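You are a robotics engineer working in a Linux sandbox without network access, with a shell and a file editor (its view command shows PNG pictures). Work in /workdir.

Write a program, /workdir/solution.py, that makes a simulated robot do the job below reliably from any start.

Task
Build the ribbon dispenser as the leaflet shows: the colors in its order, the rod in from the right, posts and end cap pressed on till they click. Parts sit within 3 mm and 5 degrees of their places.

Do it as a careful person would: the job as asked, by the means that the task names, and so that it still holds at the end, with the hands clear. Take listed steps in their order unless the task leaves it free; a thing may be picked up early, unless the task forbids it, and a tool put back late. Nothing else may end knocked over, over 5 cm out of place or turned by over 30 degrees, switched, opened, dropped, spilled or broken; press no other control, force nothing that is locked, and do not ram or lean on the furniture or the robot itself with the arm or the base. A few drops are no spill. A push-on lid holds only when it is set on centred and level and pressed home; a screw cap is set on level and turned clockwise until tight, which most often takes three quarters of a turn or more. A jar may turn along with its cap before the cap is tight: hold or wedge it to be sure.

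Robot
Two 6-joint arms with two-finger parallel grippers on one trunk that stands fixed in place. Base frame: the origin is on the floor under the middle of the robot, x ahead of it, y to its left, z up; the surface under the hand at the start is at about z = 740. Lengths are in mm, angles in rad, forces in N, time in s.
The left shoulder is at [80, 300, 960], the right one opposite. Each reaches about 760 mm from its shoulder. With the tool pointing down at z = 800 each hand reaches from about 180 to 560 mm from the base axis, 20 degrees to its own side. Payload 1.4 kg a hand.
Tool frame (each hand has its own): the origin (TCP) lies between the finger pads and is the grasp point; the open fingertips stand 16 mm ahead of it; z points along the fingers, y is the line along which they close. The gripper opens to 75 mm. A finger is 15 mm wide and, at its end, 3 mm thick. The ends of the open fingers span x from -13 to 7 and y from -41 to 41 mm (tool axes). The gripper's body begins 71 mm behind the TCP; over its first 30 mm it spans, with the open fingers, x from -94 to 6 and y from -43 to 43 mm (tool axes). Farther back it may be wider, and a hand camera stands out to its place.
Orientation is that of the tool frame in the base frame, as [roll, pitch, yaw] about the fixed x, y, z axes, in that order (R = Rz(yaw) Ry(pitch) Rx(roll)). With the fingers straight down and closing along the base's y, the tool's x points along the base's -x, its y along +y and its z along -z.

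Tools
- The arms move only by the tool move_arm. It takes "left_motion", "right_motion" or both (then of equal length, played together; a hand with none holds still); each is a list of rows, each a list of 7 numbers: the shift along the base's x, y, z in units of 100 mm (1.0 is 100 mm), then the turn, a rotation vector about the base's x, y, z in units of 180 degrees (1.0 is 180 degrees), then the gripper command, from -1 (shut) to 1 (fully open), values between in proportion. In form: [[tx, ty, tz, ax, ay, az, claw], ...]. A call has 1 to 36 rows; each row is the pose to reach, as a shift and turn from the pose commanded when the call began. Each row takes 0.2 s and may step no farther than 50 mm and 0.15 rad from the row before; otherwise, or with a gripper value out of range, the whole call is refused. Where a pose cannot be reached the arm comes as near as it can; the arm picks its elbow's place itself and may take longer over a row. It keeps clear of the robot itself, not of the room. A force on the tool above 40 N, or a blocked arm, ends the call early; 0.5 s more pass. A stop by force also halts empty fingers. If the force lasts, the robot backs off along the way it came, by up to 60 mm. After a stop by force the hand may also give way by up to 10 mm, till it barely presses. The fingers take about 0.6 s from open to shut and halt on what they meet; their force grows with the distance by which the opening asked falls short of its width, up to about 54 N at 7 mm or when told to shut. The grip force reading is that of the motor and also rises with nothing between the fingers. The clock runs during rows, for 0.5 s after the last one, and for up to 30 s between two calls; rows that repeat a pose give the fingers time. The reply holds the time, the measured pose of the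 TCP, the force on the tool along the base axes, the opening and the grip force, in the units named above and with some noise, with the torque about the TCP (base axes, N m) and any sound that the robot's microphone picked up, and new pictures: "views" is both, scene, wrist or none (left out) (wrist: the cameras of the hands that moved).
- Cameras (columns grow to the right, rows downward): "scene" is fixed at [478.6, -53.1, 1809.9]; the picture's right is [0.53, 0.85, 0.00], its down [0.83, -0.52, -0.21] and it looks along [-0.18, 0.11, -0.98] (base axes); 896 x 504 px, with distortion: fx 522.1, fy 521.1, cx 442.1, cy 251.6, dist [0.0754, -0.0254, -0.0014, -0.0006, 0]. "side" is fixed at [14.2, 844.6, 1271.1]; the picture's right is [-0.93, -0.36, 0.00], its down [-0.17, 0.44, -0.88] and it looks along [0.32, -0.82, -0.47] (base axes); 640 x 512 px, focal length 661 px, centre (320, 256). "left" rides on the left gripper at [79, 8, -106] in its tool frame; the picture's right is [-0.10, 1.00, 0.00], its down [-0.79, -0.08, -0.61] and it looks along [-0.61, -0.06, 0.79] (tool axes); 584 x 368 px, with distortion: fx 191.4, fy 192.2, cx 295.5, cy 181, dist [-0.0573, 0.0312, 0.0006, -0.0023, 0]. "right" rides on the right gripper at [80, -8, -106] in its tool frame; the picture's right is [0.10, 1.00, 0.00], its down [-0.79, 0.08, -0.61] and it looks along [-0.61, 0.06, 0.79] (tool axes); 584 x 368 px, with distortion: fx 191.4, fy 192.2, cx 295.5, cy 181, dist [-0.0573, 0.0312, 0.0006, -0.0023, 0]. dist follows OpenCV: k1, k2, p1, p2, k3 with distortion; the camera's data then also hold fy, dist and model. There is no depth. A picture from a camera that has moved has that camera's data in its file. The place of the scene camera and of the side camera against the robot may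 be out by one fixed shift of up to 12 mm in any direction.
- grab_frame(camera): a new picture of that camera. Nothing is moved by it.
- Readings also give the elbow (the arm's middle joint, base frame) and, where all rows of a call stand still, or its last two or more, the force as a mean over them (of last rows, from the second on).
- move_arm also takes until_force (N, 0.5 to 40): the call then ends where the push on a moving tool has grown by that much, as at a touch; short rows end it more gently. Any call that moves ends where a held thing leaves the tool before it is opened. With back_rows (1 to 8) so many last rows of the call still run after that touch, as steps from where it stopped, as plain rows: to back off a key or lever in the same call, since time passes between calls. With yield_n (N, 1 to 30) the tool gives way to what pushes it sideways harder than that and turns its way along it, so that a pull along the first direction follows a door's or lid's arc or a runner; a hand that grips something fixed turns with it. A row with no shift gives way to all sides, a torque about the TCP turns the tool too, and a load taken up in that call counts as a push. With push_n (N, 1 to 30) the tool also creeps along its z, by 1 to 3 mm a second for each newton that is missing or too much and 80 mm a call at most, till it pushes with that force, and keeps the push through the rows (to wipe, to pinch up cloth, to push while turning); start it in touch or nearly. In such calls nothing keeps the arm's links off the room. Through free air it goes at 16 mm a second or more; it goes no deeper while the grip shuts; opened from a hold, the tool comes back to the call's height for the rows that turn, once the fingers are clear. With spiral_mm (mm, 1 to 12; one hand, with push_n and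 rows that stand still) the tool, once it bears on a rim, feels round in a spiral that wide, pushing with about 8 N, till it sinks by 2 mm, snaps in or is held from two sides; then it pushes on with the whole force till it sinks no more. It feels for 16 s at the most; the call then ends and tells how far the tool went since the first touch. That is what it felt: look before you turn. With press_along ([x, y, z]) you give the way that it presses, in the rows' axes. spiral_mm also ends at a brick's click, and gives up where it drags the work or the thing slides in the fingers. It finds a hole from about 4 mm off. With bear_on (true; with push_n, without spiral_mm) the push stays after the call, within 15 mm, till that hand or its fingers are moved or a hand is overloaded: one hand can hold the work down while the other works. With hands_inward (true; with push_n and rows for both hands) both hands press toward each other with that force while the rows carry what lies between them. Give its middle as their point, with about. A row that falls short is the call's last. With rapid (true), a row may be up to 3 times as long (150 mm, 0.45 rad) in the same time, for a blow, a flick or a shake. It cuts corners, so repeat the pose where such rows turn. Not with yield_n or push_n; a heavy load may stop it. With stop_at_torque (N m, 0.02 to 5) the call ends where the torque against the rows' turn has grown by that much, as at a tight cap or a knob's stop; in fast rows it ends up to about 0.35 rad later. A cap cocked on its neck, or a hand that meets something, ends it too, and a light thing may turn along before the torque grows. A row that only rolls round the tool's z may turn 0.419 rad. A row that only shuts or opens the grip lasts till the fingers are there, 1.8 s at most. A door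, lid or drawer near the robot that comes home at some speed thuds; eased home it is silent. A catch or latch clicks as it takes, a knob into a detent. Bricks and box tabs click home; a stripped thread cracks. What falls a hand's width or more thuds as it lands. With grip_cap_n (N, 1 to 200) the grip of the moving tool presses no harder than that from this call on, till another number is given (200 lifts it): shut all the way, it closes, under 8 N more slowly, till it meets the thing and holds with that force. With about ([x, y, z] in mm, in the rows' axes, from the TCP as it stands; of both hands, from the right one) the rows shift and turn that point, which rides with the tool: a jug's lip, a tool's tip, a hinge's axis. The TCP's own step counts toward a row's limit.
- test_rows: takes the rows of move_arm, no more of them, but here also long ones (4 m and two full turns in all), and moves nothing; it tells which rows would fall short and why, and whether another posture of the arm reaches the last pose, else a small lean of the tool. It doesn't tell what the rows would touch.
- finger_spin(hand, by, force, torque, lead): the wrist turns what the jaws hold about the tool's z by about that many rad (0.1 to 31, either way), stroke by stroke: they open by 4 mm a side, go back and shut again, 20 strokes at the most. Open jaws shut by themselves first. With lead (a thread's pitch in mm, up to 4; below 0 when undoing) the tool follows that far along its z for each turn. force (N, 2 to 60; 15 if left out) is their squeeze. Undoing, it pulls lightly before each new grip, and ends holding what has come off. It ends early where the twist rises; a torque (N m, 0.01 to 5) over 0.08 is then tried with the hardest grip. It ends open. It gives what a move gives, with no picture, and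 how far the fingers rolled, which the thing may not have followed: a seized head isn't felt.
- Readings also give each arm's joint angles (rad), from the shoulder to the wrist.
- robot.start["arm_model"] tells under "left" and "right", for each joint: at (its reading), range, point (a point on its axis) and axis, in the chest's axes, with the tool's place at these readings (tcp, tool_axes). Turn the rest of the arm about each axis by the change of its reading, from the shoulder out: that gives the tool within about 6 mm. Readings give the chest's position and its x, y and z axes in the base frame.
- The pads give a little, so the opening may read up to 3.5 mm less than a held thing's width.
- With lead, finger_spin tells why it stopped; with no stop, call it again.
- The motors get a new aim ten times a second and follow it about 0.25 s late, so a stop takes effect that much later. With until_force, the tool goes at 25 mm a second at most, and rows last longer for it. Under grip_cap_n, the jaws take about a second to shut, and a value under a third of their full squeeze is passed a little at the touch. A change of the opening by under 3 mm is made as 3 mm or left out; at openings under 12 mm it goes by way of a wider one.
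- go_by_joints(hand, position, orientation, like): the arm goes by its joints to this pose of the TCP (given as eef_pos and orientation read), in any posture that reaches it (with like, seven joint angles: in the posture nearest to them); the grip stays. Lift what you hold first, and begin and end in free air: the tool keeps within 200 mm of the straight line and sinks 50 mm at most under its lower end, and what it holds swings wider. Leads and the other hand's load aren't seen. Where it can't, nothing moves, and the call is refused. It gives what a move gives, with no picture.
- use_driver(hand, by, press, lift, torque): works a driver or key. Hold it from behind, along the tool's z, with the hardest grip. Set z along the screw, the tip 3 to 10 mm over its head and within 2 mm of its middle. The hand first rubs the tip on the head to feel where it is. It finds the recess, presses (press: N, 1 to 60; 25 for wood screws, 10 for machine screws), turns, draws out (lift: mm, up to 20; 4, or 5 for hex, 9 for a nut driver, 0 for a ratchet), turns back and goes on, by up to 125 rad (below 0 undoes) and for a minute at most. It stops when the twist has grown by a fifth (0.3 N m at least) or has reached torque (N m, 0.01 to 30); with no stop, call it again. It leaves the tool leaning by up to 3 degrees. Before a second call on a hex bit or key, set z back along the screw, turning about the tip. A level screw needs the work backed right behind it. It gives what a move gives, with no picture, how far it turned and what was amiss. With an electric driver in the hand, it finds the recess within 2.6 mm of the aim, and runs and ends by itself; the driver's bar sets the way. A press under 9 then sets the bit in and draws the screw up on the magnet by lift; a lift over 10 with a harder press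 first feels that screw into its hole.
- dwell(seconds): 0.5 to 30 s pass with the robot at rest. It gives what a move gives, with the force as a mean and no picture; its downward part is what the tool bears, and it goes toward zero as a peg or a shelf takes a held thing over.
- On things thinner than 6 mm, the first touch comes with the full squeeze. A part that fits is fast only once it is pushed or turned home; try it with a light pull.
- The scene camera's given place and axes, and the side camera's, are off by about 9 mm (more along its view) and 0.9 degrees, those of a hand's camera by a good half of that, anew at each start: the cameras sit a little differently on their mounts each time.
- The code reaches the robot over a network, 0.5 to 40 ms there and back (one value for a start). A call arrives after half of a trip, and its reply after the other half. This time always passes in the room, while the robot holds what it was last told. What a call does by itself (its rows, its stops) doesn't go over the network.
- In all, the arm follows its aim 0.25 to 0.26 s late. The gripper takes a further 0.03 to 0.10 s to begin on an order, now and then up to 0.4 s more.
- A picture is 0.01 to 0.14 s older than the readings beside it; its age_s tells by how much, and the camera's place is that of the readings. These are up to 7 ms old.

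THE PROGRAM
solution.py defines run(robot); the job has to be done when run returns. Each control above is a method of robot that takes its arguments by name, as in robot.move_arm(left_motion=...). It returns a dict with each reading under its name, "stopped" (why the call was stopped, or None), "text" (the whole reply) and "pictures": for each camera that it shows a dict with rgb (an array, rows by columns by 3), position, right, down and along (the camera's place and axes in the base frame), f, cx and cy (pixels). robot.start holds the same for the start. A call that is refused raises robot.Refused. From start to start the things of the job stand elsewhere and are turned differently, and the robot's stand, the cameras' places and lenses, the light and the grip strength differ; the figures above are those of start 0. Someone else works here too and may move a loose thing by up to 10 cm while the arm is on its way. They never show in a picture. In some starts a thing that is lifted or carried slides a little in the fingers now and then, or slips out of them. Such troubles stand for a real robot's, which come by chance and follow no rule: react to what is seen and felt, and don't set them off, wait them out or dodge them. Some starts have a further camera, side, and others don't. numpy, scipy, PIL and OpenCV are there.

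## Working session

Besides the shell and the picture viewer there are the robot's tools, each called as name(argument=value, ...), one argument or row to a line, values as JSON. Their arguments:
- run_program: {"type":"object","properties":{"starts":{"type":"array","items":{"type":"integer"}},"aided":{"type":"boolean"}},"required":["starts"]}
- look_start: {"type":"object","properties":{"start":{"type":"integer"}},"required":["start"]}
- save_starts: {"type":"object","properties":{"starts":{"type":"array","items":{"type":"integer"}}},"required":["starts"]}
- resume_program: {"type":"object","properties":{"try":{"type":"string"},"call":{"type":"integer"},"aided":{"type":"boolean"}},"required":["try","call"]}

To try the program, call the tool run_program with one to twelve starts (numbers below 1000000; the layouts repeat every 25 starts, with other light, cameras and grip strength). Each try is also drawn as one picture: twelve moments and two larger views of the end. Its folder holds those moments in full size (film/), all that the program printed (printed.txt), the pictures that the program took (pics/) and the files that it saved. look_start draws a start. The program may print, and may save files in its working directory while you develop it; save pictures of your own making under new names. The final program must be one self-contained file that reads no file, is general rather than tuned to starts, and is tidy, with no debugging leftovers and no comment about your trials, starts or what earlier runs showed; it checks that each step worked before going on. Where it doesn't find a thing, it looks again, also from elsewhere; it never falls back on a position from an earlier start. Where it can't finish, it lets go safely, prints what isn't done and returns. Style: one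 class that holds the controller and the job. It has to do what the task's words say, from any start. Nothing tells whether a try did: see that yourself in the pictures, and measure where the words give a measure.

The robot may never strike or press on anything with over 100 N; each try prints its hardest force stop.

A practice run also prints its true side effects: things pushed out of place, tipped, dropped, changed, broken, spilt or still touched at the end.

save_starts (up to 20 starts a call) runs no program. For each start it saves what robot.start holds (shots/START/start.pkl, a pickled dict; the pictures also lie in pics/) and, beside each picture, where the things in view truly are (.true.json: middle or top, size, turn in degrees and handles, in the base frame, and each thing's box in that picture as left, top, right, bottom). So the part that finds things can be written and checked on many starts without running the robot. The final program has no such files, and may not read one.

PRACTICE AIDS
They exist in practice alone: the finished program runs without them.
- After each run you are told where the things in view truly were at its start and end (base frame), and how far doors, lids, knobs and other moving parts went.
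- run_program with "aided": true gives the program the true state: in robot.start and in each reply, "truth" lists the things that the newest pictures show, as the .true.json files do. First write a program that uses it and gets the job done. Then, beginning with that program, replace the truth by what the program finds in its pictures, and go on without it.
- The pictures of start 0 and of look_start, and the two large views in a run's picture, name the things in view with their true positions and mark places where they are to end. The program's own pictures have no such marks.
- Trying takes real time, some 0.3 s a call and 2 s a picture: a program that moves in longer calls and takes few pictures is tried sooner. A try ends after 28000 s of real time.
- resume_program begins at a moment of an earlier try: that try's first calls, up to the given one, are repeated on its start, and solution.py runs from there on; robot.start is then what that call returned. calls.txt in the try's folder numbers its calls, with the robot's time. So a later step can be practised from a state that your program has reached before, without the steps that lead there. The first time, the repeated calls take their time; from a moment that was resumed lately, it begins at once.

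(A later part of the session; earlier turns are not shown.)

View /workdir/tmp/m59a.png

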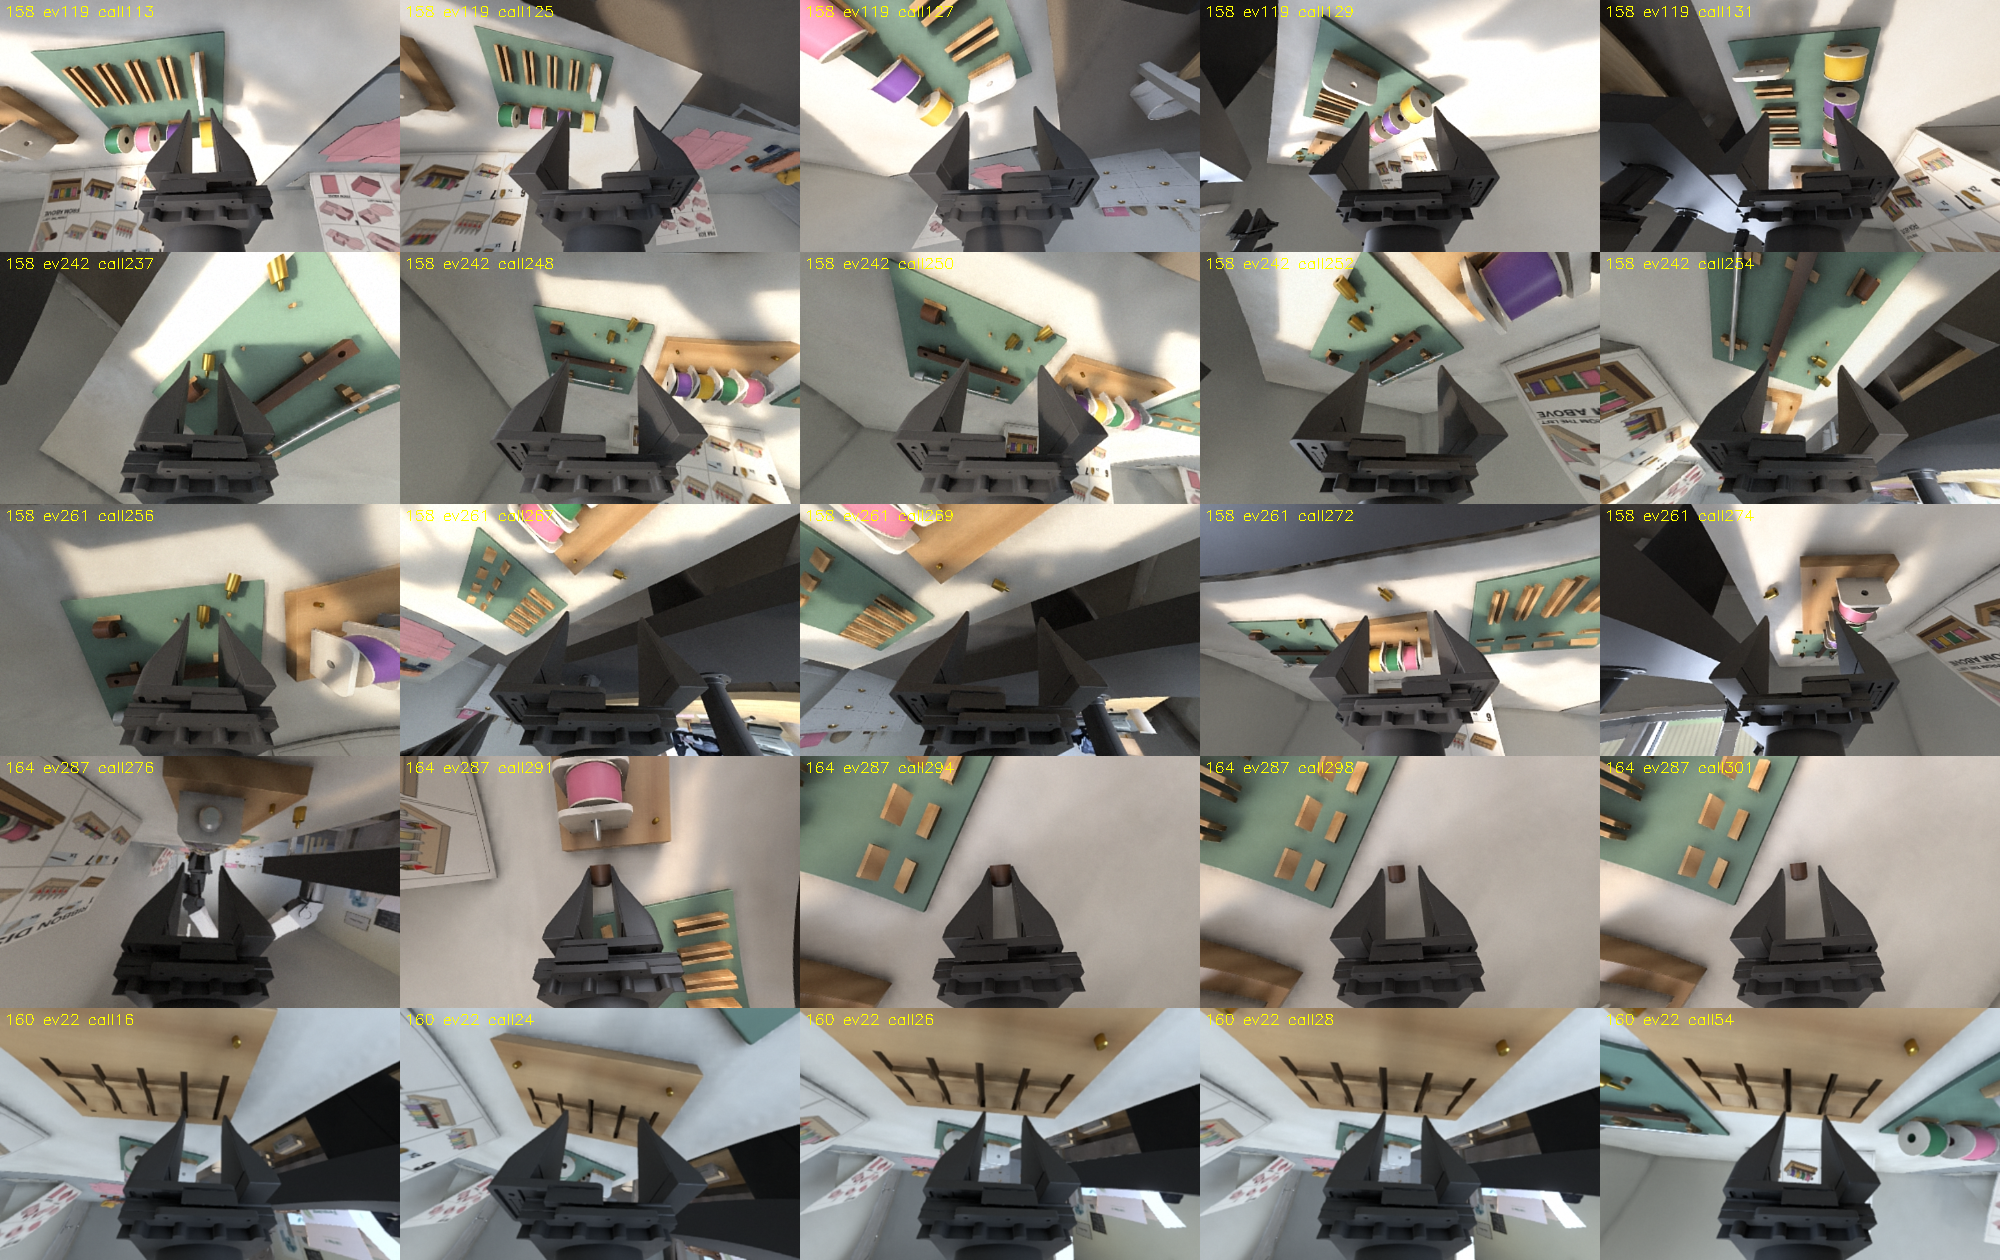

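View /workdir/tmp/m59b.png

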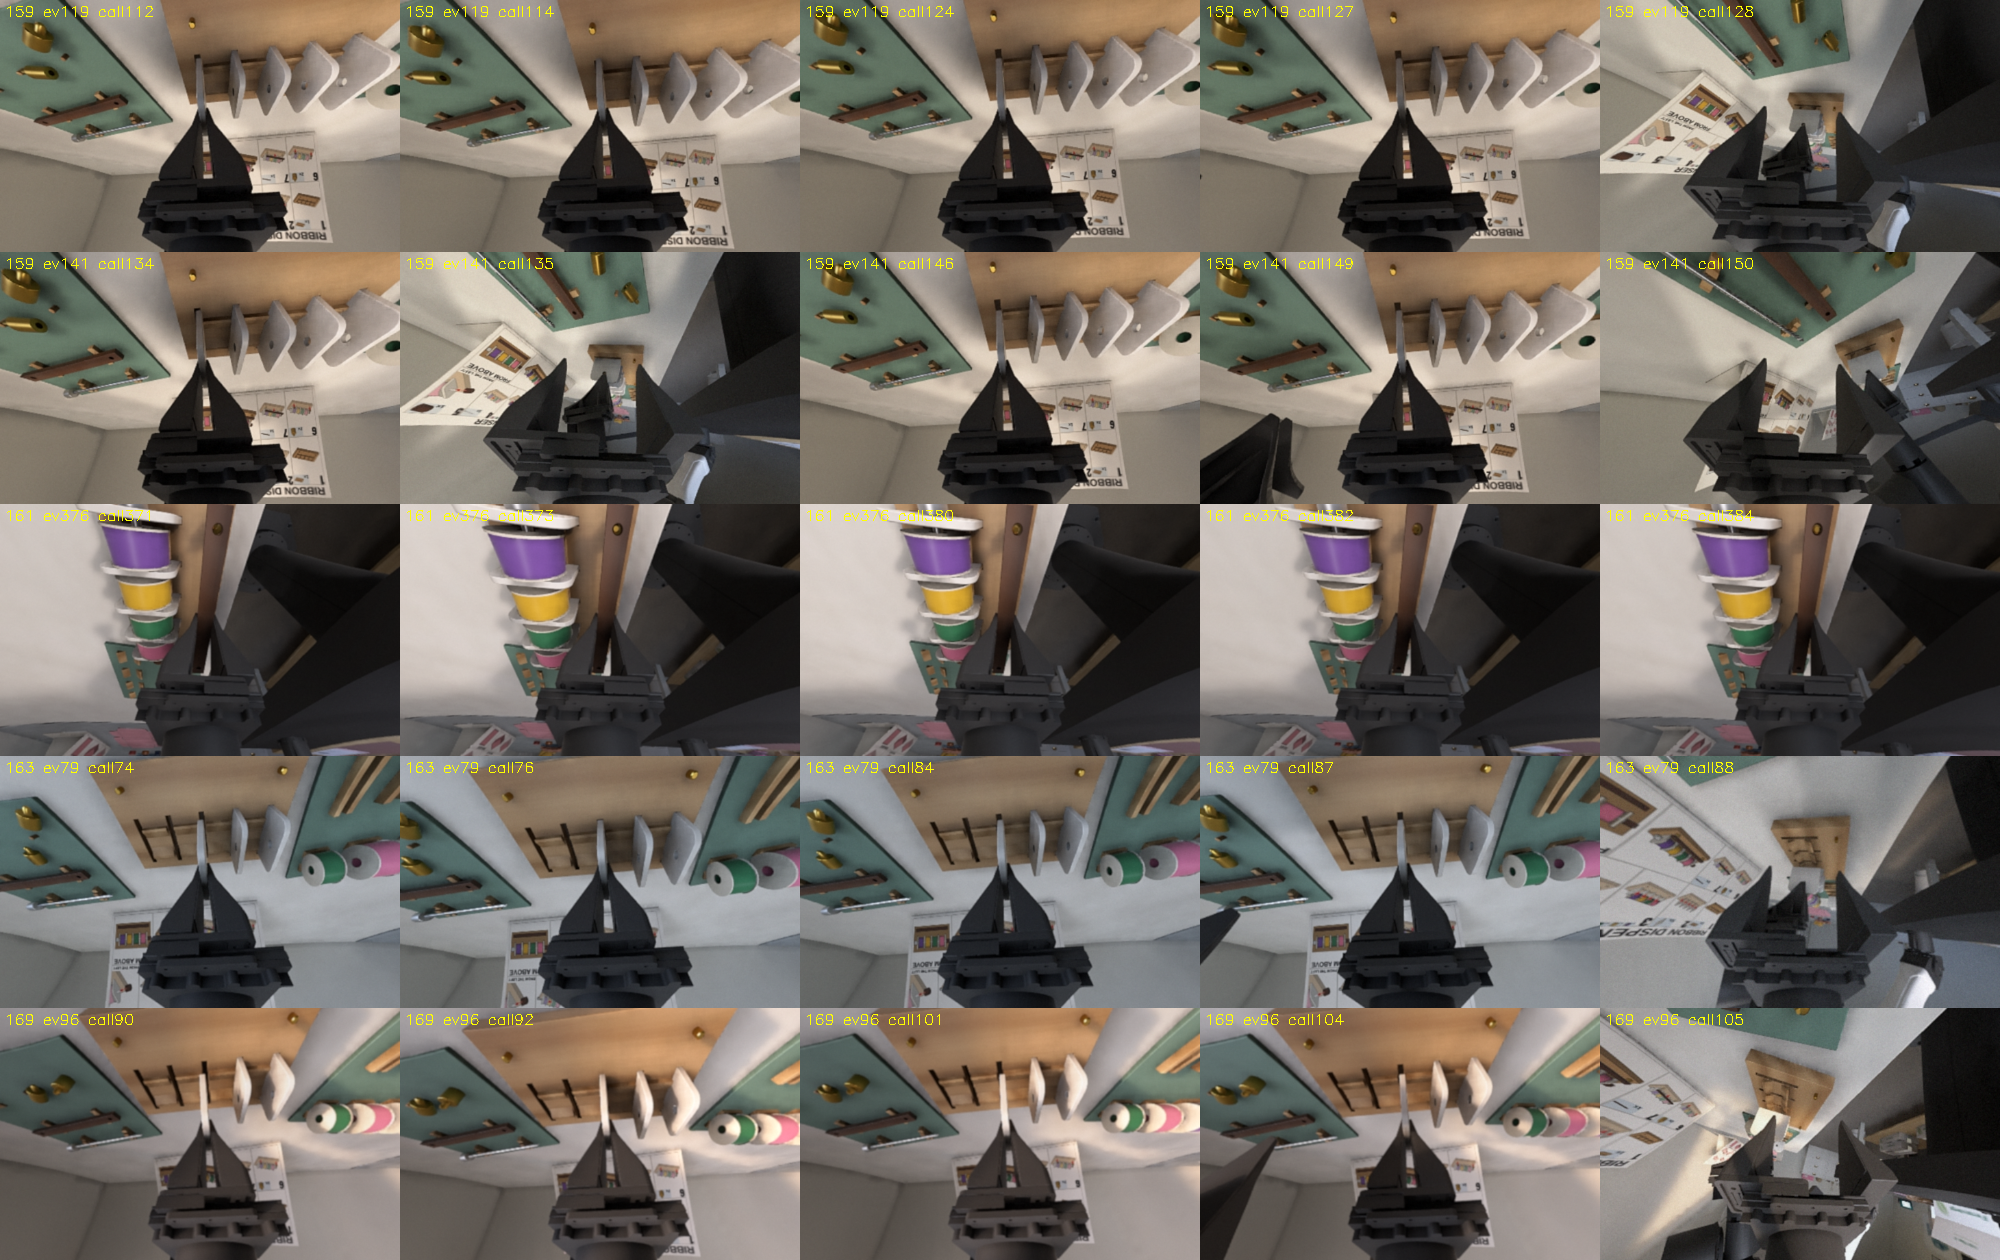

